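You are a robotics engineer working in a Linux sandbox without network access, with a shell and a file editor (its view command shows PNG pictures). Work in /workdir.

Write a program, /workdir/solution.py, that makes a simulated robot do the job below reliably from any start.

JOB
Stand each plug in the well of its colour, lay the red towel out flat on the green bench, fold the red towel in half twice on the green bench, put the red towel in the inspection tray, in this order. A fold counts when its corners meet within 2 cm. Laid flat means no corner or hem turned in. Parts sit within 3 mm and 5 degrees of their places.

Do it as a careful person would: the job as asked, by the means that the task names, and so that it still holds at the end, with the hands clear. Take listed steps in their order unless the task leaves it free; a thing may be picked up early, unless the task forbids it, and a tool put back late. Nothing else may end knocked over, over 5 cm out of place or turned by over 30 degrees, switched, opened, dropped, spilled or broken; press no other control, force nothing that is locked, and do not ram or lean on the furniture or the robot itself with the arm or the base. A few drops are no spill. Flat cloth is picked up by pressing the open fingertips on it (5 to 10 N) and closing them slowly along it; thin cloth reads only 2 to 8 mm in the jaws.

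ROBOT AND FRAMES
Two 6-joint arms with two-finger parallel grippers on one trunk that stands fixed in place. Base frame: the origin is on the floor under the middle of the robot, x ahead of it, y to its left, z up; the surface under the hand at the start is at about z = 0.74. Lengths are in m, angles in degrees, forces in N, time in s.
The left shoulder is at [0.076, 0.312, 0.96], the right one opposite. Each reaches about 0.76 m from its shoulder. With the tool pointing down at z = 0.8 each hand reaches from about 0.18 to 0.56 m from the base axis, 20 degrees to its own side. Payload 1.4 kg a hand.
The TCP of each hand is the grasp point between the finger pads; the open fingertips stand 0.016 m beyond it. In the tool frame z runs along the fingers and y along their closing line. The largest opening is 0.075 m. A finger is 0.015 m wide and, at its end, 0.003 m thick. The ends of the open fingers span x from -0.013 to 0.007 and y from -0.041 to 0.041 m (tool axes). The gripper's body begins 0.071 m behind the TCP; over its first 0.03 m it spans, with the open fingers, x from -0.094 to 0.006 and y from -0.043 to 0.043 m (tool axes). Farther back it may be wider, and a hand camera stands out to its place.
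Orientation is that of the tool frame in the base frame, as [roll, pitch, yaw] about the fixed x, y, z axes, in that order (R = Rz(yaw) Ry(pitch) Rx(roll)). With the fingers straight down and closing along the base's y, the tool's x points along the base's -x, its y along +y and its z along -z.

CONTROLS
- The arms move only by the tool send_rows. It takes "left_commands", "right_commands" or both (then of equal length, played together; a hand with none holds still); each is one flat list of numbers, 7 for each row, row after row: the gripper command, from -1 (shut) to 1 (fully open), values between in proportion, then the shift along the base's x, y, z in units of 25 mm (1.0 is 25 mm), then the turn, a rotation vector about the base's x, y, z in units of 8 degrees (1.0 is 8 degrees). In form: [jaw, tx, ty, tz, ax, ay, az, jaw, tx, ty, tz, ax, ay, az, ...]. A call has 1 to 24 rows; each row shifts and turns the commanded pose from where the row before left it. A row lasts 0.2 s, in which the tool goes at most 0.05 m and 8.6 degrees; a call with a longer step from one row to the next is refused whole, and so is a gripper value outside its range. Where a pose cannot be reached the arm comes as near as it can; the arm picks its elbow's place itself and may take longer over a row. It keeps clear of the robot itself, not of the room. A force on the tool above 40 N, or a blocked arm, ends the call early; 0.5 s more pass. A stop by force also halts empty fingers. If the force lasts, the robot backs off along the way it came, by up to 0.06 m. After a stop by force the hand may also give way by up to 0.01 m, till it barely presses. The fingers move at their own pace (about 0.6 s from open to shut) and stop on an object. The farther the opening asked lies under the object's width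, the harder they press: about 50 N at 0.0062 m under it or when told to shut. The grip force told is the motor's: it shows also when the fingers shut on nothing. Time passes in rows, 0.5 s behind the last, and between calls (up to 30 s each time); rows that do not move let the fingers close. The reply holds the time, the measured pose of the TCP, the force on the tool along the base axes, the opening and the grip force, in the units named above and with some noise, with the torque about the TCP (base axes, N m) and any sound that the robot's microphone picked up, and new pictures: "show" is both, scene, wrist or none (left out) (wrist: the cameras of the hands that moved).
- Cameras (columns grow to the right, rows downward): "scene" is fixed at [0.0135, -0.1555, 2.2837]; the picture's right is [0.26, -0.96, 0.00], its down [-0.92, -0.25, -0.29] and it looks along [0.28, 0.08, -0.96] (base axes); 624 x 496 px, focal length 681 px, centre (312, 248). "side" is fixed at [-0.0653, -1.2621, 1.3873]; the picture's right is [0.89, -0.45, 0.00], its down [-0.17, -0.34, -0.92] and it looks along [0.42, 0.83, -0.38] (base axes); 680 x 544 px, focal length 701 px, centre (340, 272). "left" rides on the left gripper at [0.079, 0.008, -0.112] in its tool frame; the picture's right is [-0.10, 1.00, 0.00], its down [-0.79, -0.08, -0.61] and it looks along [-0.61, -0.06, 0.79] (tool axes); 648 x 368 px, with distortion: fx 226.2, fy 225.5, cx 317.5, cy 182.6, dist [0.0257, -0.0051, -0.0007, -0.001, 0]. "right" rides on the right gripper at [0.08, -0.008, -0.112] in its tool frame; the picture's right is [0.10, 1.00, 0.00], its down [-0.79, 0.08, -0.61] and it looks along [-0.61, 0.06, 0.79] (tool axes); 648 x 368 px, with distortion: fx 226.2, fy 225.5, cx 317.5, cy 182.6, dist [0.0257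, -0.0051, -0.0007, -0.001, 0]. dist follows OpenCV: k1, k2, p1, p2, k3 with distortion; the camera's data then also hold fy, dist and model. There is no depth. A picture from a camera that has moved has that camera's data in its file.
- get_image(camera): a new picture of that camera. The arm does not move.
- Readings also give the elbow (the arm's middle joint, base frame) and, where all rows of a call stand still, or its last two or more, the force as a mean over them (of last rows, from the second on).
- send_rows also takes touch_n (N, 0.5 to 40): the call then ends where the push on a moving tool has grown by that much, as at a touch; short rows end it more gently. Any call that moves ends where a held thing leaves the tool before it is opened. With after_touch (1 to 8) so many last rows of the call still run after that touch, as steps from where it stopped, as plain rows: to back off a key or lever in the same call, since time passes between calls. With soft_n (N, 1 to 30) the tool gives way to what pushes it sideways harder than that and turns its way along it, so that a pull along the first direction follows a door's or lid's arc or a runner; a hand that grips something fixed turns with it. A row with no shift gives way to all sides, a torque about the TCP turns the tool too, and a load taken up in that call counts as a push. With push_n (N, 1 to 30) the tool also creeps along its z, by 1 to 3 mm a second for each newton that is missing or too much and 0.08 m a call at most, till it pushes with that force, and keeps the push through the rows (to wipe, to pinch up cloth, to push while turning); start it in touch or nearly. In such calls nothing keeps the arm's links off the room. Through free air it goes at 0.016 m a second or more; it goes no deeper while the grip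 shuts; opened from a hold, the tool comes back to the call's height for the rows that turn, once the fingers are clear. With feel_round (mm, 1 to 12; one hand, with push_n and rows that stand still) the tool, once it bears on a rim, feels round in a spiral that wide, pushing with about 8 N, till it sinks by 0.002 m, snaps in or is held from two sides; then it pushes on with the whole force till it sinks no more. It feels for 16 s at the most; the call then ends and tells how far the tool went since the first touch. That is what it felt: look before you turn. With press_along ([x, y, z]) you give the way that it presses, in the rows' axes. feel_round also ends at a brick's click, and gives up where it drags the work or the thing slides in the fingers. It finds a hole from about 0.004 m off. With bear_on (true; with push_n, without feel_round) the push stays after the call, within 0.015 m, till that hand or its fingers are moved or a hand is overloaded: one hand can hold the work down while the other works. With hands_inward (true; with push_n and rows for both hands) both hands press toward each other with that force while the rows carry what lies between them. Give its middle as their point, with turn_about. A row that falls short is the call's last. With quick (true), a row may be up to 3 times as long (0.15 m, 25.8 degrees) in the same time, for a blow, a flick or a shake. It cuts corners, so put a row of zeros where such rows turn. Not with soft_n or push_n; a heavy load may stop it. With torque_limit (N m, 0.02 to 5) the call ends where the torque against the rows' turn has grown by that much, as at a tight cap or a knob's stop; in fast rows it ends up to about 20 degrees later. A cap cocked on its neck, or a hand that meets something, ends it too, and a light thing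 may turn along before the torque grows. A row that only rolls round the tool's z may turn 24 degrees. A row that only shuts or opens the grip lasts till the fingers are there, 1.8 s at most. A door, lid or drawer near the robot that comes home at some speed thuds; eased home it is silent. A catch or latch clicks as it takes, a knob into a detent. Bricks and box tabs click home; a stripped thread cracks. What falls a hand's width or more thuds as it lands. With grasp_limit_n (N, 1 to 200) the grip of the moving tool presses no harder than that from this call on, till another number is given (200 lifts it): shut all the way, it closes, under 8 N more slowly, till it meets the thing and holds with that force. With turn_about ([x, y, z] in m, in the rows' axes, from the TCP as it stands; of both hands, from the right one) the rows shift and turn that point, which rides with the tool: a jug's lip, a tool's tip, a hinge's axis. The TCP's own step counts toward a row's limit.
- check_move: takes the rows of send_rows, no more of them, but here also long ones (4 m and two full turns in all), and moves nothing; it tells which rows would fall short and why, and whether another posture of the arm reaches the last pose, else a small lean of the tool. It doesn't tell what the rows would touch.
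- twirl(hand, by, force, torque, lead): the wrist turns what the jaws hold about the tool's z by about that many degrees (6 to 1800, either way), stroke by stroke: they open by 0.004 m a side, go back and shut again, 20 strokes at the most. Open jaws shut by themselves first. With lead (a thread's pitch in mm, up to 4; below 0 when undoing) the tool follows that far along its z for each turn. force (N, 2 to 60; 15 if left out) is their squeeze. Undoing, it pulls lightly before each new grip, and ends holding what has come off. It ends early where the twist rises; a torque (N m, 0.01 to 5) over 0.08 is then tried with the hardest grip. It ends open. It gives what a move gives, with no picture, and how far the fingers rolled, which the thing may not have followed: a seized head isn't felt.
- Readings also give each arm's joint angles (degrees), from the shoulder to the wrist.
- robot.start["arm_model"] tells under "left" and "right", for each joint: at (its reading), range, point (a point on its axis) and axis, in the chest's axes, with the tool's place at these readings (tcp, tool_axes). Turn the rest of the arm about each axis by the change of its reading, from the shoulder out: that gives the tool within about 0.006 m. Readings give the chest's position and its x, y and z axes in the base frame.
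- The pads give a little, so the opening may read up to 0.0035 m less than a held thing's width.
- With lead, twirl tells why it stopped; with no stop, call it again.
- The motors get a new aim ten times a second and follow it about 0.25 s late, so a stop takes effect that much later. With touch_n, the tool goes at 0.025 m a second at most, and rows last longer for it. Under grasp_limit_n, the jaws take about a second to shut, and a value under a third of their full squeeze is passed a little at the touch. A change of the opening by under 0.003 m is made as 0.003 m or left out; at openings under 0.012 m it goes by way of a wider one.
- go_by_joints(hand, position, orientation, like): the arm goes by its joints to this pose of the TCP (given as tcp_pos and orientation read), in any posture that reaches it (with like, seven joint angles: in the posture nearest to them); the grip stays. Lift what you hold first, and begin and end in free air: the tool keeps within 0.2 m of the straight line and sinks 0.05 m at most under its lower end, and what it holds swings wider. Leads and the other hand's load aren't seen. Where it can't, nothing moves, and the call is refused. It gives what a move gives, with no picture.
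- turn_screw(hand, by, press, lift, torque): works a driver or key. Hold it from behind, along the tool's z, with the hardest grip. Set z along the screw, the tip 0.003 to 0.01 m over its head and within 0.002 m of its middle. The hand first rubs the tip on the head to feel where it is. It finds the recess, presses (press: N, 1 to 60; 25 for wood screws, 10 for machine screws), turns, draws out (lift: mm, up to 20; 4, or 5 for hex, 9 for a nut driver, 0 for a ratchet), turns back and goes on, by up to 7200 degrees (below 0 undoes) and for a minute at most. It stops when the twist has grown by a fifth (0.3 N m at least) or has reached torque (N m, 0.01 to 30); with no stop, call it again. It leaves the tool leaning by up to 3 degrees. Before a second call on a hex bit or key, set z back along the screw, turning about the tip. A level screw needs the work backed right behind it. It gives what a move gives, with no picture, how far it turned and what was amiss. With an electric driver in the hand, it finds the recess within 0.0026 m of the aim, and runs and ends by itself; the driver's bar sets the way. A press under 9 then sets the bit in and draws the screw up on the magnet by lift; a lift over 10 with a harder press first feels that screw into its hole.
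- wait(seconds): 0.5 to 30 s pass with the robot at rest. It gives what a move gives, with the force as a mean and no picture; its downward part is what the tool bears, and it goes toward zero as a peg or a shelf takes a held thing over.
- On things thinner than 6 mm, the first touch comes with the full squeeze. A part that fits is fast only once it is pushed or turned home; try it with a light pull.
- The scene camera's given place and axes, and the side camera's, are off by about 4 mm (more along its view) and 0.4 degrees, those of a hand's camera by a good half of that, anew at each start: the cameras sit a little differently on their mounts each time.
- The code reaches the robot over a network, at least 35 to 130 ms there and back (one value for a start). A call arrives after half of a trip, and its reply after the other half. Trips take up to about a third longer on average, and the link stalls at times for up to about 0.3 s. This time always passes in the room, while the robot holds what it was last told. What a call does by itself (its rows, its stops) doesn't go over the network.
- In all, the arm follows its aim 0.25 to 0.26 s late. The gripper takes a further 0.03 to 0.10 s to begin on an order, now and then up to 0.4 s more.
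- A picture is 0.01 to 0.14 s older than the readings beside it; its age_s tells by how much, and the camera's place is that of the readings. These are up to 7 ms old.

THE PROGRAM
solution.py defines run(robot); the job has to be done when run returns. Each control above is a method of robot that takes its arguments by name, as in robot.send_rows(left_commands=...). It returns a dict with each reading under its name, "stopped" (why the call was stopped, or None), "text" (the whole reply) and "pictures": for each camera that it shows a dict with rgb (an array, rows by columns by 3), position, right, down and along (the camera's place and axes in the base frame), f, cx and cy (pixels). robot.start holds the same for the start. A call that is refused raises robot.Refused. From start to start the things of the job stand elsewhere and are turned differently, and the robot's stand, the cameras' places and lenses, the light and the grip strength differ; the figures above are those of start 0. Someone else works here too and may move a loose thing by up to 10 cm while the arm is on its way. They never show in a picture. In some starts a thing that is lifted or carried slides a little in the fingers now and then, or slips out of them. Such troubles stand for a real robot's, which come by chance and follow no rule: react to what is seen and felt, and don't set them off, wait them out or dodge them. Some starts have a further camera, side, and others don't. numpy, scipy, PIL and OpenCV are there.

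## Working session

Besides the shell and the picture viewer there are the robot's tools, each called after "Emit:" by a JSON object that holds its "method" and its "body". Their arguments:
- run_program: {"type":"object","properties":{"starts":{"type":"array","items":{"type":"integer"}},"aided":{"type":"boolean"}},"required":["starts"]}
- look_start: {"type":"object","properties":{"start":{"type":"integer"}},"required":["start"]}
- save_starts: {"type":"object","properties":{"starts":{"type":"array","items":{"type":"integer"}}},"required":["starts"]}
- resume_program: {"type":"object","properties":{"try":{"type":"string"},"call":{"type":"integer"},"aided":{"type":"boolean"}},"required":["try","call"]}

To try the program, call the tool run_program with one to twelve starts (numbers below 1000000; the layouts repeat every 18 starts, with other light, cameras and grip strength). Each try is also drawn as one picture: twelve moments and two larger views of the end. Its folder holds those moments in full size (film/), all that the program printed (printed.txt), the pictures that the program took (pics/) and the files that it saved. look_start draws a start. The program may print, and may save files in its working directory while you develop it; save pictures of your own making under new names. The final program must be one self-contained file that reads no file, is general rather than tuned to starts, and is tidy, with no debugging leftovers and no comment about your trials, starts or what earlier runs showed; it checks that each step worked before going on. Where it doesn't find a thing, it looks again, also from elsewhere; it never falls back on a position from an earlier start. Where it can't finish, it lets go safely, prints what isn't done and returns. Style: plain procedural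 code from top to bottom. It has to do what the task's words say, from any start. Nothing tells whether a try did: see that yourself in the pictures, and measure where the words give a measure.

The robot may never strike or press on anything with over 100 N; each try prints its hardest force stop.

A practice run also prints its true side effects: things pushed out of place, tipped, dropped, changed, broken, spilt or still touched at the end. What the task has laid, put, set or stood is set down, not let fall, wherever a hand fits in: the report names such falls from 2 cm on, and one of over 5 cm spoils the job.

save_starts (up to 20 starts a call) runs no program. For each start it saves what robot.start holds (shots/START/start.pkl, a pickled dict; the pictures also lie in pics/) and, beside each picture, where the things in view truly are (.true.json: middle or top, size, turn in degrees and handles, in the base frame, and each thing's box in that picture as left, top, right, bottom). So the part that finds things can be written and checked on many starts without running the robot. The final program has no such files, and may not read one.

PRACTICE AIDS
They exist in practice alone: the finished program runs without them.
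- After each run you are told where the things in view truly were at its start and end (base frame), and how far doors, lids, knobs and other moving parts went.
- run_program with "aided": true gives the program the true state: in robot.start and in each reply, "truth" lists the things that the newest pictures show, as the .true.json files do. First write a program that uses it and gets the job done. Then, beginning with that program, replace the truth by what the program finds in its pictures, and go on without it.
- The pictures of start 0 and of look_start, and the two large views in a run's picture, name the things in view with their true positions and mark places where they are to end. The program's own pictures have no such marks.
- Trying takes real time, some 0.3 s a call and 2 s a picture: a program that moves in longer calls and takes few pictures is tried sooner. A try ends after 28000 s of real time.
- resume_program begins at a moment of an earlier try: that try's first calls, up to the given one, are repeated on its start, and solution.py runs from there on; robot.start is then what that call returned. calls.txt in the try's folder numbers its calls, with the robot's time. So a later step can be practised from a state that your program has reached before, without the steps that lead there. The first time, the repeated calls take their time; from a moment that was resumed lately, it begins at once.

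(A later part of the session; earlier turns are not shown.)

```bash
cd /workdir && grep -n -A9 "^def tray_height\|^def unit\|^def in_rack\|^def ramp\|^def new_job" src/*.py | cut -c1-190; cat dev/devtools.py | cut -c1-220
```

```text
src/10_geometry.py:5:def unit(v):
src/10_geometry.py-6-    v = np.asarray(v, float)
src/10_geometry.py-7-    return v / np.maximum(np.linalg.norm(v, axis=-1, keepdims=True), 1e-12)
src/10_geometry.py-8-
src/10_geometry.py-9-
src/10_geometry.py-10-def length(v):
src/10_geometry.py-11-    return np.linalg.norm(v, axis=-1)
src/10_geometry.py-12-
src/10_geometry.py-13-
src/10_geometry.py-14-def rotation(vector):
--
src/30_views.py:54:def in_rack(rack, points):
src/30_views.py-55-    """From the frame of the wooden rack of wells (its middle and heading) to the bench frame."""
src/30_views.py-56-    return np.asarray(points, float) @ rotation(EZ * rack[2]).T + [rack[0], rack[1], 0.0]
src/30_views.py-57-
src/30_views.py-58-
src/30_views.py-59-def well_place(rack, colour):
src/30_views.py-60-    return in_rack(rack, WELLS_MIDDLE + (2.5 - COLOURS.index(colour)) * WELL_PITCH * EY)
src/30_views.py-61-
src/30_views.py-62-
src/30_views.py:63:def tray_height(job, points, margin=0.0):
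src/30_views.py-64-    """How high the tray stands at these places, with its rim and its rack made wider by a margin."""
src/30_views.py-65-    local = ((at_height(points, 0.0) - at_height(job.rack, 0.0)) @ rotation(EZ * job.rack[2]))[..., :2]
src/30_views.py-66-    from_floor = np.abs(local - [TRAY_AHEAD, 0]).max(-1)
src/30_views.py-67-    high = (from_floor < TRAY_HALF + 0.008 + margin) | np.all(np.abs(local) < RACK_HALF + 0.008 + margin, -1)
src/30_views.py-68-    return np.where(from_floor < TRAY_HALF - margin, TRAY_FLOOR, high * RACK_TOP)
src/30_views.py-69-
src/30_views.py-70-
src/30_views.py-71-def rack_edges(rack):
src/30_views.py-72-    points, inward = rectangle_edges(RACK_HALF, 90)
--
src/50_calibrate.py:196:def new_job(robot):
src/50_calibrate.py-197-    return Record(robot=robot, reply=robot.start, origin=BENCH_Z * EZ, frame=np.eye(3), scene=None, rack=None,
src/50_calibrate.py-198-                  leaflet=None, plugs={}, seated=set(), confirmed=set(), tries=dict.fromkeys(COLOURS, 0), misses=[],
src/50_calibrate.py-199-                  towel_map=None, arms={hand: new_arm(robot.start, hand) for hand in HANDS})
--
src/55_handles.py:5:def ramp(values, zero, one):
src/55_handles.py-6-    return np.clip((values - zero) / (one - zero), 0, 1)
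src/55_handles.py-7-
src/55_handles.py-8-
src/55_handles.py-9-def handle_shades(view):
src/55_handles.py-10-    """For each colour, how much each pixel looks like the handle of that plug."""
src/55_handles.py-11-    red, green, blue = np.moveaxis(view.soft, -1, 0) / (3 * view.light + 12)
src/55_handles.py-12-    greenness, on_bench = green - (red + blue) / 2, view.bench > 0.6
src/55_handles.py-13-    usual_light, usual_green = (np.median(chart[on_bench]) if on_bench.sum() > 500 else guess
src/55_handles.py-14-                                for chart, guess in ((view.light, 120.0), (greenness, 0.1)))


import pickle, os, sys, time
DEV = Record(n=0, notes=None, truth=None, truth0=None, calls=0, force=False, skip=(), last=None, cap=100000, side=False, wrist=False, t0=time.time())
def note(*a):
    if DEV.notes is None:
        DEV.notes = open('notes.txt', 'w') if os.path.exists('calls.txt') or '/runs/' in os.getcwd() else sys.stdout
    with np.printoptions(precision=3, suppress=True, linewidth=200):
        print('[%d]' % DEV.calls, *[round(float(x), 4) if isinstance(x, (float, np.floating)) else x for x in a], file=DEV.notes, flush=True)
def dev_view(job, name, view, picture):
    if '/runs/' not in os.getcwd(): return
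    DEV.n += 1
    os.makedirs('v', exist_ok=True)
    d = {k: v for k, v in vars(view).items() if k not in ('rgb', 'soft', 'light', 'bench', 'wood', 'red', 'hidden', 'shades')}
    d['png'] = cv2.imencode('.png', np.asarray(picture['rgb'])[..., ::-1])[1]
    d['hid'] = cv2.imencode('.png', (view.hidden > 0.5).astype(np.uint8))[1]; d.pop('gripper', None); d.update(rack=job.rack, leaflet=job.leaflet and vars(job.leaflet), truth0=DEV.truth0)
    d.update(truth=DEV.truth, origin=job.origin, frame=job.frame, calls=DEV.calls, name=name)
    pickle.dump(d, open('v/%03d_%s.pkl' % (DEV.n, name), 'wb'))
    view.tag = DEV.n
class Spy:
    def __init__(s, robot):
        s._r = robot; s.start = robot.start; s.Refused = robot.Refused; DEV.truth = DEV.truth0 = robot.start.get('truth')
    def __getattr__(s, name):
        f = getattr(s._r, name)
        def g(**kw):
            DEV.calls += 1
            if DEV.calls > DEV.cap: note('CAP'); DEV.cap = 100000; raise Trouble('cap') if False else SystemError('call cap')
            r = f(**kw)
            if r.get('pictures'): DEV.truth = r.get('truth')
            if r.get('stopped') and 'touch' not in r['stopped']: note('STOP', r['stopped'][:110])
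            for k in r:
                if 'sound' in k or 'heard' in k: note('SOUND', k, r[k])
            return r
        return g
def true_thing(job, name):
    found = [t for t in DEV.truth or [] if t['name'] == name]
    return found[-1] if found else None
def true_frame(truth, frame):
    b = [t for t in truth if t['name'] == 'green bench' and 'top' in t][0]
    yaw = heading(frame[:, 0]); y = np.radians(b['yaw']); y += np.round((yaw - y) / (np.pi / 2)) * np.pi / 2
    return np.array(b['top']), rotation(EZ * y)
def to_bench(job, p):
    o, f = true_frame(DEV.truth0, job.frame) if DEV.truth0 else (job.origin, job.frame)
    return (np.asarray(p, float) - o) @ f
def checkpoint(job, name):
    note('CHECKPOINT', name, 'call', DEV.calls, 'clock', job.reply.get('clock'))
    pickle.dump(({k: v for k, v in vars(job).items() if k not in ('robot', 'reply')}, DEV.calls), open('state_%s.pkl' % name, 'wb'))
def restore(robot, path):
    d, DEV.calls = pickle.load(open(path, 'rb'))
    job = Record(robot=robot, **d)
    job.reply = robot.wait(seconds=0.5); DEV.calls = int(open('/workdir/dev/call%d.txt' % start_number()).read())
    for h in HANDS:
        if job.reply[h + '_grip_width'] > 0.015: job.arms[h].opening = job.reply[h + '_grip_width']; job.arms[h].least_width = -1.0
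    return job
def state(job, h, tag='', *more):
    r = job.reply; note(tag, h, pose(job, h)[0], 'F', r[h + '_force'], 'w', r[h + '_grip_width'], r[h + '_grip_force'], (r['stopped'] or '')[:16], *more)
def true_plug(job, colour):
    t = true_thing(job, colour + ' setting plug')
    return t and (to_bench(job, t['centre']), t['tilt'])
def check_plug(job, colour, fit, foot=None):
    t = true_plug(job, colour)
    note('  plug', colour, fit and round(float(fit.score), 2), fit and t and (fit.foot + 0.028 * fit.up - t[0]) * 1000, t, fit and np.degrees(np.arccos(fit.up[2])), '' if foot is None else (fit.foot - foot) * 1000)
def check_held(job, hand, colour, view, grip, fit):
    t = true_plug(job, colour)
    note('  held', colour, 'w', job.reply[hand + '_grip_width'], round(float(fit.score), 2), t and ((view.tool[0] + view.tool[1] @ grip + 0.028 * EZ - t[0]) * 1000, (fit.foot + 0.028 * EZ - t[0]) * 1000, t[1]), 'drift', 
def towel_truth(job, tag=''):
    t = true_thing(job, 'red towel')
    if not t: return None
    C = to_bench(job, t['own_corners'])
    note('TOWEL', tag, C.ravel(), 'open', t['lies_open'], 'top', round(t['top_z'] - 0.74, 3), 'gaps', np.array([length(a - b) for a, b in itertools.combinations(C, 2)]).round(3) * 1000)
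    return C
def side_shot(job, must=False):
    if not DEV.truth0: return
    if 'side' in job.robot.start['pictures'] or DEV.side: job.robot.get_image(camera='side')
    elif must: job.robot.get_image(camera='scene')
def start_number():
    import re
    return int(re.findall(r'start(\d+)', os.getcwd())[-1])

def about_right(towel, folds):
    return fills_rectangle(towel) and 0.8 < towel.area / TOWEL_SIDE ** 2 * 2 ** folds < 1.15
```

```bash
cd /workdir && for s in 73 81 85 88; do echo == $s; grep -h "FOLD 1\|pinched\|SHAPE\|CHECKPOINT [a-z_]*[a-z] \|STROKE\|gaps\|GAP" runs/112_start$s/notes.txt | tail -32 | cut -c1-200; done | head -120
```

```text
== 73
[164] TOWEL look [ 0.023 -0.127  0.001  0.025  0.223  0.009 -0.324  0.226  0.002 -0.331 -0.123  0.001] open 1.0 top 0.013 gaps [350. 495. 354. 349. 497. 349.]
[166] TOWEL look [ 0.023 -0.127  0.001  0.025  0.223  0.009 -0.324  0.226  0.002 -0.331 -0.123  0.001] open 1.0 top 0.013 gaps [350. 495. 354. 349. 497. 349.]
[167] CHECKPOINT fold_once call 167 clock 304.1
[183] pinched left [-0.147  0.214  0.017] F [-1.7, -0.7, 10.3] w 0.0023 28.8  [-0.147  0.214  0.001]
[183] pinched right [-0.151 -0.116  0.017] F [-0.9, 1.8, 10.8] w 0.0025 26.2  [-0.151 -0.117  0.001]
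[184] TOWEL pleat [ 0.006 -0.13   0.001  0.01   0.223  0.009 -0.307  0.228  0.002 -0.313 -0.124  0.001] open 0.92 top 0.015 gaps [353. 476. 319. 317. 474. 352.]
[187] TOWEL carried [ 0.085 -0.115  0.03   0.067  0.235  0.03   0.056  0.237  0.023  0.058 -0.11   0.021] open 0.13 top 0.195 gaps [350. 353.  29.  13. 345. 347.]
[190] TOWEL carried [-0.064 -0.116  0.006 -0.065  0.237  0.01  -0.067  0.236  0.001 -0.065 -0.113  0.004] open 0.5 top 0.024 gaps [353. 352.   4.   9. 350. 349.]
[197] TOWEL look [-0.064 -0.116  0.006 -0.066  0.237  0.01  -0.067  0.236  0.001 -0.065 -0.113  0.004] open 0.5 top 0.014 gaps [353. 352.   4.   9. 350. 349.]
[198] CHECKPOINT turn_half call 198 clock 372.5
[198] SHAPE 1 0.497 [173.425 175.132 352.485 354.725] 6.6035
[219] TOWEL look [-0.319 -0.028  0.006  0.035 -0.012  0.007  0.035 -0.008  0.001 -0.316 -0.028  0.004] open 0.51 top 0.01 gaps [354. 355.   4.   7. 351. 352.]
[220] CHECKPOINT fold_again call 220 clock 415.9
[220] SHAPE 1 0.495 [174.072 174.745 349.479 355.732] 8.9797
[220] FOLD 1 (np.float64(8.898006656834212), [(array([-0.15,  0.14,  0.  ]), -87, 30), (array([-0.144,  0.006,  0.   ]), 93, 38)])
[233] pinched left [-0.147  0.138  0.018] F [0.1, 1.8, 12.4] w 0.0034 28.7  [-0.146  0.13   0.005]
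[234] TOWEL pleat [-0.317 -0.016  0.006  0.035 -0.004  0.009  0.035 -0.002  0.001 -0.314 -0.016  0.004] open 0.49 top 0.017 gaps [352. 352.   4.   8. 349. 349.]
[241] pinched right [-0.141  0.009  0.017] F [-1.2, -1.7, 10.6] w 0.004 28.2  [-0.141  0.019  0.005]
[242] TOWEL pleat [-0.283 -0.014  0.006 -0.006  0.009  0.01   0.003  0.013  0.001 -0.282 -0.013  0.004] open 0.39 top 0.077 gaps [278. 287.   2.  13. 277. 286.]
[245] TOWEL carried [ 0.05  -0.038  0.03   0.088 -0.034  0.049  0.071 -0.029  0.03   0.063 -0.039  0.032] open 0.06 top 0.199 gaps [43. 23. 13. 26. 31. 13.]
[248] TOWEL carried [-0.091 -0.05   0.001 -0.097 -0.042  0.015 -0.083 -0.042  0.004 -0.089 -0.049  0.002] open 0.23 top 0.036 gaps [17. 12.  2. 18. 17.  9.]
[250] STROKE [-0.122 -0.012  0.004] 0.0596 69.1401 12.0
[268] TOWEL look [-0.089 -0.049  0.001 -0.09  -0.043  0.013 -0.079 -0.041  0.004 -0.085 -0.049  0.002] open 0.26 top 0.018 gaps [13. 13.  4. 14. 13. 10.]
[269] CHECKPOINT draw_into_tray call 269 clock 512.8
[269] SHAPE 2 0.244 [165.622 172.708 178.134 181.057] 10.7365
[279] pinched right [-0.165  0.005  0.018] F [-0.8, -3.0, 10.9] w 0.0086 23.0  [-0.165  0.006  0.002]
[280] TOWEL pleat [-0.116 -0.039  0.003 -0.104 -0.036  0.018 -0.093 -0.04   0.006 -0.102 -0.045  0.003] open 0.23 top 0.033 gaps [19. 23. 15. 17. 18. 11.]
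[283] TOWEL carried [-0.058 -0.279  0.041 -0.04  -0.288  0.065 -0.043 -0.286  0.043 -0.049 -0.287  0.038] open 0.21 top 0.098 gaps [31. 17. 12. 22. 28.  8.]
[285] TOWEL carried [-0.052 -0.359  0.005 -0.033 -0.376  0.02  -0.031 -0.373  0.005 -0.049 -0.354  0.005] open 0.24 top 0.043 gaps [30. 25.  6. 15. 31. 26.]
[290] TOWEL look [-0.052 -0.359  0.005 -0.028 -0.377  0.023 -0.031 -0.373  0.005 -0.049 -0.354  0.005] open 0.25 top 0.039 gaps [35. 25.  6. 19. 36. 26.]
[291] CHECKPOINT end call 291 clock 547.9
[291] SHAPE 2 0.25 [168.603 177.7   180.427 183.361] 14.4272
== 81
[182] TOWEL look [-0.327  0.238  0.002 -0.323 -0.113  0.011  0.031 -0.112  0.006  0.023  0.237  0.009] open 1.0 top 0.011 gaps [351. 501. 350. 354. 492. 349.]
[184] TOWEL look [-0.327  0.238  0.002 -0.323 -0.113  0.011  0.031 -0.112  0.006  0.023  0.237  0.009] open 1.0 top 0.011 gaps [351. 501. 350. 354. 492. 349.]
[185] CHECKPOINT fold_once call 185 clock 338.8
[198] pinched left [-0.152  0.228  0.017] F [1.8, -1.2, 10.6] w 0.0024 27.7  [-0.152  0.228  0.001]
[198] pinched right [-0.149 -0.098  0.017] F [0.9, 2.0, 11.4] w 0.0024 27.7  [-0.149 -0.094  0.001]
[199] TOWEL pleat [-0.31   0.239  0.002 -0.303 -0.114  0.011  0.014 -0.113  0.006  0.006  0.239  0.009] open 0.91 top 0.017 gaps [353. 478. 316. 317. 469. 352.]
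[202] TOWEL carried [ 0.024  0.232  0.019  0.018 -0.111  0.024  0.052 -0.12   0.028  0.039  0.231  0.03 ] open 0.15 top 0.195 gaps [343. 353.  19.  35. 343. 351.]
[205] TOWEL carried [-0.124  0.237  0.001 -0.122 -0.117  0.001 -0.118 -0.118  0.009 -0.125  0.234  0.01 ] open 0.5 top 0.024 gaps [354. 355.  10.   9. 351. 352.]
[212] TOWEL look [-0.124  0.237  0.001 -0.121 -0.117  0.001 -0.118 -0.118  0.008 -0.124  0.234  0.01 ] open 0.5 top 0.01 gaps [354. 355.   9.   8. 351. 352.]
[213] CHECKPOINT turn_half call 213 clock 387.6
[213] SHAPE 1 0.51 [176.731 178.635 355.093 356.463] 8.319
[235] TOWEL look [ 0.035 -0.017  0.001 -0.32  -0.03   0.001 -0.321 -0.033  0.008  0.032 -0.016  0.01 ] open 0.51 top 0.01 gaps [355. 356.  10.   8. 352. 353.]
[236] CHECKPOINT fold_again call 236 clock 427.7
[236] SHAPE 1 0.505 [173.594 176.955 356.161 357.111] 8.6278
[236] FOLD 1 (np.float64(9.11911336163336), [(array([-0.152,  0.135,  0.   ]), -87, 30), (array([-0.145,  0.   ,  0.   ]), 93, 38)])
[249] pinched left [-0.15   0.133  0.018] F [-2.4, 1.1, 10.0] w 0.0036 28.8  [-0.149  0.125  0.004]
[250] TOWEL pleat [ 0.034 -0.007  0.001 -0.318 -0.018  0.001 -0.32  -0.021  0.008  0.031 -0.006  0.01 ] open 0.49 top 0.017 gaps [352. 354.  10.   8. 349. 351.]
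[256] pinched right [-0.139  0.005  0.017] F [-2.7, -1.6, 9.0] w 0.004 27.5  [-0.139  0.016  0.005]
[257] TOWEL pleat [-0.003  0.004  0.001 -0.284 -0.01   0.001 -0.285 -0.013  0.007 -0.009  0.005  0.01 ] open 0.38 top 0.078 gaps [281. 283.  11.   7. 276. 277.]
[260] TOWEL carried [ 0.069 -0.03   0.039  0.058 -0.018  0.036  0.026 -0.036  0.028  0.078 -0.023  0.056] open 0.07 top 0.199 gaps [17. 45. 20. 38. 29. 60.]
[263] TOWEL carried [-0.152 -0.053  0.006 -0.148 -0.047  0.005 -0.147 -0.049  0.001 -0.164 -0.046  0.016] open 0.22 top 0.036 gaps [ 7.  8. 17.  5. 19. 23.]
[265] STROKE [-0.179 -0.01   0.004] 0.06 70.0 0.0
[283] TOWEL look [-0.142 -0.049  0.006 -0.14  -0.044  0.005 -0.143 -0.045  0.001 -0.15  -0.042  0.015] open 0.25 top 0.02 gaps [ 5.  6. 14.  5. 14. 16.]
[284] CHECKPOINT draw_into_tray call 284 clock 521.1
[284] SHAPE 2 0.242 [166.332 170.99  177.311 179.326] 7.4129
[291] pinched right [-0.225  0.006  0.017] F [2.9, -0.9, 11.1] w 0.0086 52.2  [-0.225  0.007  0.001]
[292] TOWEL pleat [-0.154 -0.036  0.03  -0.152 -0.033  0.024 -0.156 -0.039  0.001 -0.156 -0.007  0.036] open 0.23 top 0.036 gaps [ 7. 29. 30. 24. 29. 47.]
[295] TOWEL carried [-0.026 -0.289  0.075 -0.023 -0.283  0.072 -0.037 -0.281  0.043 -0.031 -0.277  0.092] open 0.21 top 0.092 gaps [ 7. 35. 21. 32. 22. 50.]
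[297] TOWEL carried [-0.027 -0.385  0.02  -0.023 -0.377  0.019 -0.031 -0.367  0.005 -0.034 -0.375  0.037] open 0.24 top 0.037 gaps [ 9. 24. 21. 19. 21. 33.]
[302] TOWEL look [-0.021 -0.385  0.019 -0.018 -0.377  0.019 -0.031 -0.367  0.005 -0.03  -0.382  0.029] open 0.25 top 0.031 gaps [ 9. 25. 14. 22. 16. 28.]
[303] CHECKPOINT end call 303 clock 552.5
[303] SHAPE 2 0.25 [170.143 177.547 177.79  181.182] 11.0699
== 85
[242] TOWEL look [ 0.026 -0.109  0.006  0.021  0.247  0.001 -0.334  0.238  0.001 -0.319 -0.103  0.02 ] open 1.0 top 0.02 gaps [356. 500. 345. 355. 488. 342.]
[244] TOWEL look [ 0.026 -0.109  0.006  0.021  0.247  0.001 -0.334  0.238  0.001 -0.319 -0.103  0.02 ] open 1.0 top 0.02 gaps [356. 500. 345. 355. 488. 342.]
[245] CHECKPOINT fold_once call 245 clock 448.9
[259] pinched left [-0.157  0.233  0.017] F [0.5, -2.3, 9.4] w 0.0025 24.3  [-0.156  0.233  0.001]
[259] pinched right [-0.15  -0.1    0.016] F [-1.6, -0.2, 9.7] w 0.0023 32.0  [-0.15 -0.1  -0.  ]
[260] TOWEL pleat [ 0.01  -0.11   0.006  0.003  0.248  0.001 -0.317  0.24   0.001 -0.303 -0.103  0.019] open 0.91 top 0.019 gaps [358. 479. 313. 320. 466. 344.]
[263] TOWEL carried [ 0.084 -0.116  0.031  0.062  0.238  0.032  0.065  0.238  0.025  0.041 -0.105  0.028] open 0.15 top 0.196 gaps [355. 355.  44.   8. 344. 344.]
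[266] TOWEL carried [-0.068 -0.118  0.011 -0.067  0.237  0.003 -0.068  0.239  0.002 -0.069 -0.114  0.001] open 0.49 top 0.024 gaps [355. 357.  11.   2. 351. 353.]
[273] TOWEL look [-0.068 -0.118  0.011 -0.067  0.237  0.003 -0.069  0.239  0.002 -0.069 -0.114  0.001] open 0.51 top 0.011 gaps [355. 357.  11.   3. 351. 353.]
[274] CHECKPOINT turn_half call 274 clock 501.3
[274] SHAPE 1 0.501 [173.477 175.06  355.339 357.341] 7.674
[292] TOWEL look [-0.319 -0.03   0.012  0.036 -0.002  0.003  0.038  0.     0.003 -0.316 -0.029  0.001] open 0.5 top 0.012 gaps [356. 358.  11.   3. 353. 355.]
[293] CHECKPOINT fold_again call 293 clock 536.7
[293] SHAPE 1 0.491 [169.902 175.241 345.254 359.259] 9.1819
[293] FOLD 1 (np.float64(24.300332823077888), [(array([-0.153,  0.14 ,  0.   ]), -86, 46), (array([-0.144,  0.002,  0.   ]), 94, 22)])
[306] pinched left [-0.149  0.137  0.016] F [-2.7, 1.8, 10.7] w 0.0034 26.8  [-0.148  0.125  0.006]
[307] TOWEL pleat [-0.318 -0.02   0.012  0.036  0.     0.003  0.038  0.002  0.003 -0.314 -0.02   0.001] open 0.48 top 0.021 gaps [355. 357.  12.   3. 351. 353.]
[316] pinched right [-0.141  0.008  0.018] F [-2.0, -1.8, 8.5] w 0.004 25.4  [-0.141  0.015  0.003]
[317] TOWEL pleat [-0.285 -0.022  0.012  0.006  0.014  0.002  0.014  0.019  0.005 -0.284 -0.02   0.001] open 0.42 top 0.063 gaps [293. 302.  11.  10. 292. 301.]
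[320] TOWEL carried [ 0.056 -0.034  0.033  0.076 -0.027  0.044  0.087 -0.017  0.025  0.078 -0.017  0.032] open 0.06 top 0.199 gaps [24. 36. 28. 24. 16. 11.]
[323] TOWEL carried [-0.093 -0.048  0.001 -0.092 -0.043  0.009 -0.076 -0.033  0.018 -0.087 -0.04   0.01 ] open 0.25 top 0.031 gaps [ 9. 28. 13. 21.  6. 15.]
[325] STROKE [-0.129 -0.012  0.004] 0.0598 69.4618 8.0
[343] TOWEL look [-0.091 -0.048  0.001 -0.086 -0.044  0.008 -0.072 -0.034  0.016 -0.082 -0.042  0.008] open 0.26 top 0.023 gaps [ 9. 28. 13. 19.  4. 15.]
[344] CHECKPOINT draw_into_tray call 344 clock 625.5
[344] SHAPE 2 0.254 [171.451 177.578 178.189 187.454] 14.6236
[351] pinched right [-0.165  0.008  0.017] F [-1.7, -2.9, 8.2] w 0.0084 57.4  [-0.165  0.009  0.001]
[352] TOWEL pleat [-0.104 -0.041  0.007 -0.102 -0.029  0.021 -0.077 -0.027  0.017 -0.094 -0.03   0.018] open 0.24 top 0.036 gaps [19. 32. 18. 25.  9. 17.]
[355] TOWEL carried [-0.042 -0.275  0.034 -0.041 -0.281  0.062 -0.02  -0.28   0.054 -0.032 -0.282  0.056] open 0.22 top 0.098 gaps [29. 30. 25. 22. 11. 12.]
[357] TOWEL carried [-0.041 -0.335  0.01  -0.035 -0.372  0.011 -0.013 -0.368  0.016 -0.025 -0.371  0.011] open 0.24 top 0.044 gaps [37. 44. 39. 23. 10. 13.]
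[362] TOWEL look [-0.041 -0.335  0.01  -0.028 -0.373  0.011 -0.01  -0.366  0.02  -0.019 -0.37   0.013] open 0.25 top 0.035 gaps [40. 45. 41. 21. 10. 12.]
[363] CHECKPOINT end call 363 clock 656.6
[363] SHAPE 2 0.254 [169.165 171.705 188.041 189.114] 15.57
== 88
[257] pinched right [-0.143  0.032  0.018] F [0.7, -1.3, 8.6] w 0.0055 26.5  [-0.143  0.042  0.006]
[258] TOWEL pleat [ 0.005  0.028  0.001 -0.286  0.021  0.004 -0.289  0.016  0.008  0.004  0.026  0.002] open 0.39 top 0.077 gaps [291. 294.   2.   7. 290. 293.]
[259] pinched right [-0.14   0.032  0.018] F [0.9, -0.9, 10.2] w 0.0413 0.0  [-0.14   0.043  0.006]
[268] pinched right [-0.145  0.042  0.017] F [-0.6, -0.3, 9.0] w 0.004 25.3  [-0.145  0.053  0.005]
[269] TOWEL pleat [-0.006  0.044  0.001 -0.276  0.036  0.004 -0.278  0.032  0.008 -0.013  0.04   0.006] open 0.33 top 0.103 gaps [270. 272.   9.   6. 263. 265.]
[272] TOWEL carried [ 0.047 -0.001  0.038  0.028 -0.007  0.053  0.01  -0.008  0.047  0.055 -0.004  0.058] open 0.08 top 0.207 gaps [25. 39. 22. 19. 28. 46.]
[275] TOWEL carried [-0.137  0.001  0.003 -0.159  0.002  0.001 -0.162 -0.001  0.001 -0.155 -0.002  0.009] open 0.2 top 0.047 gaps [22. 25. 19.  4. 10. 11.]
[277] STROKE [-0.175  0.029  0.004] 0.0598 68.1997 8.0
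[292] TOWEL look [-0.13   0.003  0.001 -0.151  0.002  0.001 -0.155  0.     0.001 -0.15  -0.003  0.008] open 0.22 top 0.043 gaps [21. 25. 22.  4.  9.  9.]
[293] CHECKPOINT draw_into_tray call 293 clock 539.6
[293] SHAPE 2 0.206 [135.895 156.447 167.285 188.784] 11.1718
[294] TOWEL look [-0.13   0.003  0.001 -0.151  0.002  0.001 -0.155  0.     0.001 -0.15  -0.003  0.008] open 0.22 top 0.043 gaps [21. 25. 22.  4.  9.  9.]
[306] pinched left [-0.296  0.028  0.019] F [0.5, -4.0, 10.1] w 0.002 32.6  [-0.296  0.028  0.003]
[313] TOWEL dragged [-0.09   0.063  0.007 -0.162  0.084  0.004 -0.122  0.313  0.001 -0.194  0.264  0.031] open 0.31 top 0.056 gaps [ 75. 252. 228. 232. 185.  92.]
[324] pinched right [-0.077  0.097  0.017] F [0.0, -2.2, 9.5] w 0.0018 26.8  [-0.071  0.099  0.003]
[339] TOWEL hanging [ 0.041 -0.124  0.391  0.055  0.038  0.104  0.09   0.258  0.228  0.027  0.193  0.275] open 0.15 top 0.391 gaps [330. 418. 338. 255. 232. 102.]
[342] TOWEL laid [-0.215 -0.114  0.018  0.022  0.062  0.002 -0.12   0.313  0.014 -0.18   0.191  0.009] open 0.58 top 0.023 gaps [296. 437. 307. 289. 240. 136.]
[355] pinched left [-0.013  0.065  0.015] F [-1.2, 2.0, 9.3] w 0.0022 25.5  [-0.006  0.057  0.003]
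[363] TOWEL hanging [ 0.04  -0.06   0.385  0.066  0.217  0.384  0.023  0.306  0.07   0.064 -0.03   0.045] open 0.11 top 0.393 gaps [278. 483. 342. 329. 419. 339.]
[366] TOWEL laid [-0.308 -0.056  0.018 -0.287  0.215  0.002 -0.077  0.305  0.001 -0.016 -0.04   0.007] open 0.81 top 0.022 gaps [272. 429. 293. 228. 372. 350.]
```

```bash
cd /workdir && for s in 78 79; do echo == $s; grep -h -B3 -A3 "STROKE" runs/112_start$s/notes.txt | head -12 | cut -c1-200; grep -i "again" runs/112_start$s/printed.txt | head -3; done; for s in 72 73 74 77 78 79 81 85 86 88 89; do grep -h "FOLD 1" runs/112_start$s/notes.txt | cut -c1-160 | sed "s/^/$s /"; done; grep -n -A14 "^def pose_cost\|^def surroundings" src/*.py | cut -c1-200
```

```text
== 78
[307]   carried left [-0.182  0.138  0.023] F [1.0, 1.3, -0.8] w 0.0033 27.8  [-0.175  0.128  0.013] -25.461
[307]   carried right [-0.185  0.025  0.027] F [1.7, -0.1, -1.0] w 0.0039 27.3  [-0.175  0.028  0.014] -38.4454
[308] TOWEL carried [-0.028 -0.02   0.001 -0.058 -0.018  0.007 -0.054  0.008  0.001 -0.048  0.003  0.002] open 0.23 top 0.043 gaps [31. 38. 30. 27. 24.  8.]
[310] STROKE [-0.075  0.007  0.004] 0.0592 50.0869 16.0
[313] AGAIN
[318]   find_rack 65 1.2076
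[318] TOWEL look [-0.025 -0.019  0.001 -0.053 -0.019  0.007 -0.052  0.007  0.001 -0.045  0.003  0.002] open 0.25 top 0.037 gaps [29. 37. 30. 27. 24.  8.]
Starting again with the towel: the left arm has no clear way
== 79
[425]   carried left [-0.279  0.124  0.022] F [1.9, 8.8, -4.1] w 0.0036 28.2  [-0.271  0.117  0.01 ] -30.64
[425]   carried right [-0.274  0.009  0.027] F [0.5, -9.2, 2.3] w 0.0034 25.0  [-0.266  0.017  0.016] -32.6813
[426] TOWEL carried [-0.128 -0.028  0.005 -0.145 -0.004  0.001 -0.149 -0.033  0.001 -0.144 -0.013  0.01 ] open 0.22 top 0.044 gaps [30. 22. 22. 29. 13. 22.]
[428] STROKE [-0.17   0.006  0.004] 0.06 -131.9846 0.0
[435] AGAIN
[438]   find_rack 68 1.093
[438] TOWEL look [-0.148 -0.028  0.001 -0.161 -0.003  0.001 -0.167 -0.032  0.001 -0.161 -0.012  0.01 ] open 0.23 top 0.034 gaps [28. 19. 22. 30. 13. 23.]
Starting again with the towel: the left hand cannot get to the towel
72 [242] FOLD 1 (np.float64(8.913857012011071), [(array([-0.149,  0.137,  0.   ]), -88, 30), (array([-0.144,  0.006,  0.   ]), 92, 38)])
73 [220] FOLD 1 (np.float64(8.898006656834212), [(array([-0.15,  0.14,  0.  ]), -87, 30), (array([-0.144,  0.006,  0.   ]), 93, 38)])
74 [238] FOLD 1 (np.float64(13.604432468857777), [(array([-0.146,  0.209,  0.   ]), -89, 46), (array([-0.142,  0.068,  0.   ]), 91, 12)])
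77 [234] FOLD 1 (np.float64(8.711007075411953), [(array([-0.146,  0.245,  0.   ]), -89, 22), (array([-0.145,  0.112,  0.   ]), 91, 38)])
78 [272] FOLD 1 (np.float64(12.881238189515328), [(array([-0.12 ,  0.157,  0.   ]), -88, 46), (array([-0.114,  0.018,  0.   ]), 92, 12)])
79 [388] FOLD 1 (np.float64(13.037694785695816), [(array([-0.155,  0.134,  0.   ]), -87, 30), (array([-0.148,  0.001,  0.   ]), 93, 38)])
81 [236] FOLD 1 (np.float64(9.11911336163336), [(array([-0.152,  0.135,  0.   ]), -87, 30), (array([-0.145,  0.   ,  0.   ]), 93, 38)])
85 [293] FOLD 1 (np.float64(24.300332823077888), [(array([-0.153,  0.14 ,  0.   ]), -86, 46), (array([-0.144,  0.002,  0.   ]), 94, 22)])
86 [222] FOLD 1 (np.float64(15.588365500989347), [(array([-0.169,  0.138,  0.   ]), -73, 22), (array([-0.132,  0.011,  0.   ]), 107, 46)])
88 [235] FOLD 1 (np.float64(8.929088508340595), [(array([-0.148,  0.161,  0.   ]), -90, 30), (array([-0.148,  0.027,  0.   ]), 90, 38)])
89 [264] FOLD 1 (np.float64(27.172401845470155), [(array([-0.161,  0.2  ,  0.   ]), -74, 46), (array([-0.123,  0.067,  0.   ]), 106, 12)])
src/60_plugs.py:31:def surroundings(job, without=None):
src/60_plugs.py-32-    """Height charts of what the gripper must not touch, and of what it had better not: without one plug, or else
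src/60_plugs.py-33-    without the towel."""
src/60_plugs.py-34-    towel = np.minimum(2.5 * CELL * ndimage.distance_transform_edt(job.towel_map) + 0.015, 0.07) * job.towel_map * bool(without)
src/60_plugs.py-35-    return Record(hard=height_chart(job, 0.003, without), points=gripper_points(PLUG_OPENING),
src/60_plugs.py-36-                  soft=np.maximum(height_chart(job, 0.012, without), towel).astype(np.float32))
src/60_plugs.py-37-
src/60_plugs.py-38-
src/60_plugs.py:39:def pose_cost(job, around, hand, place, axes):
src/60_plugs.py-40-    """How awkward it is to come straight down to this pose; infinite if it cannot be done."""
src/60_plugs.py-41-    low, high = (motor_joints(job, hand, place + rise * EZ, axes) for rise in (0.0, CARRY_RISE))
src/60_plugs.py-42-    spare = min(slack(low), slack(high))
src/60_plugs.py-43-    if spare < 2:
src/60_plugs.py-44-        return np.inf
src/60_plugs.py-45-    gap = min(room(job, hand, low, PLUG_OPENING), room(job, hand, high, PLUG_OPENING))
src/60_plugs.py-46-    points = place + around.points @ axes.T
src/60_plugs.py-47-    if gap < 0.004 or np.min(points[:, 2] - map_value(around.hard, points)) < 0.001:
src/60_plugs.py-48-        return np.inf
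src/60_plugs.py-49-    brushed = np.maximum(map_value(around.soft, points) - points[:, 2], 0)
src/60_plugs.py-50-    return (3 * ramp(spare, 15, 2) + 3 * ramp(gap, 0.03, 0.004) + 12 * np.sqrt(brushed.sum())
src/60_plugs.py-51-            + abs(low[4]) + 0.3 * abs(low[5]))
src/60_plugs.py-52-
src/60_plugs.py-53-
```

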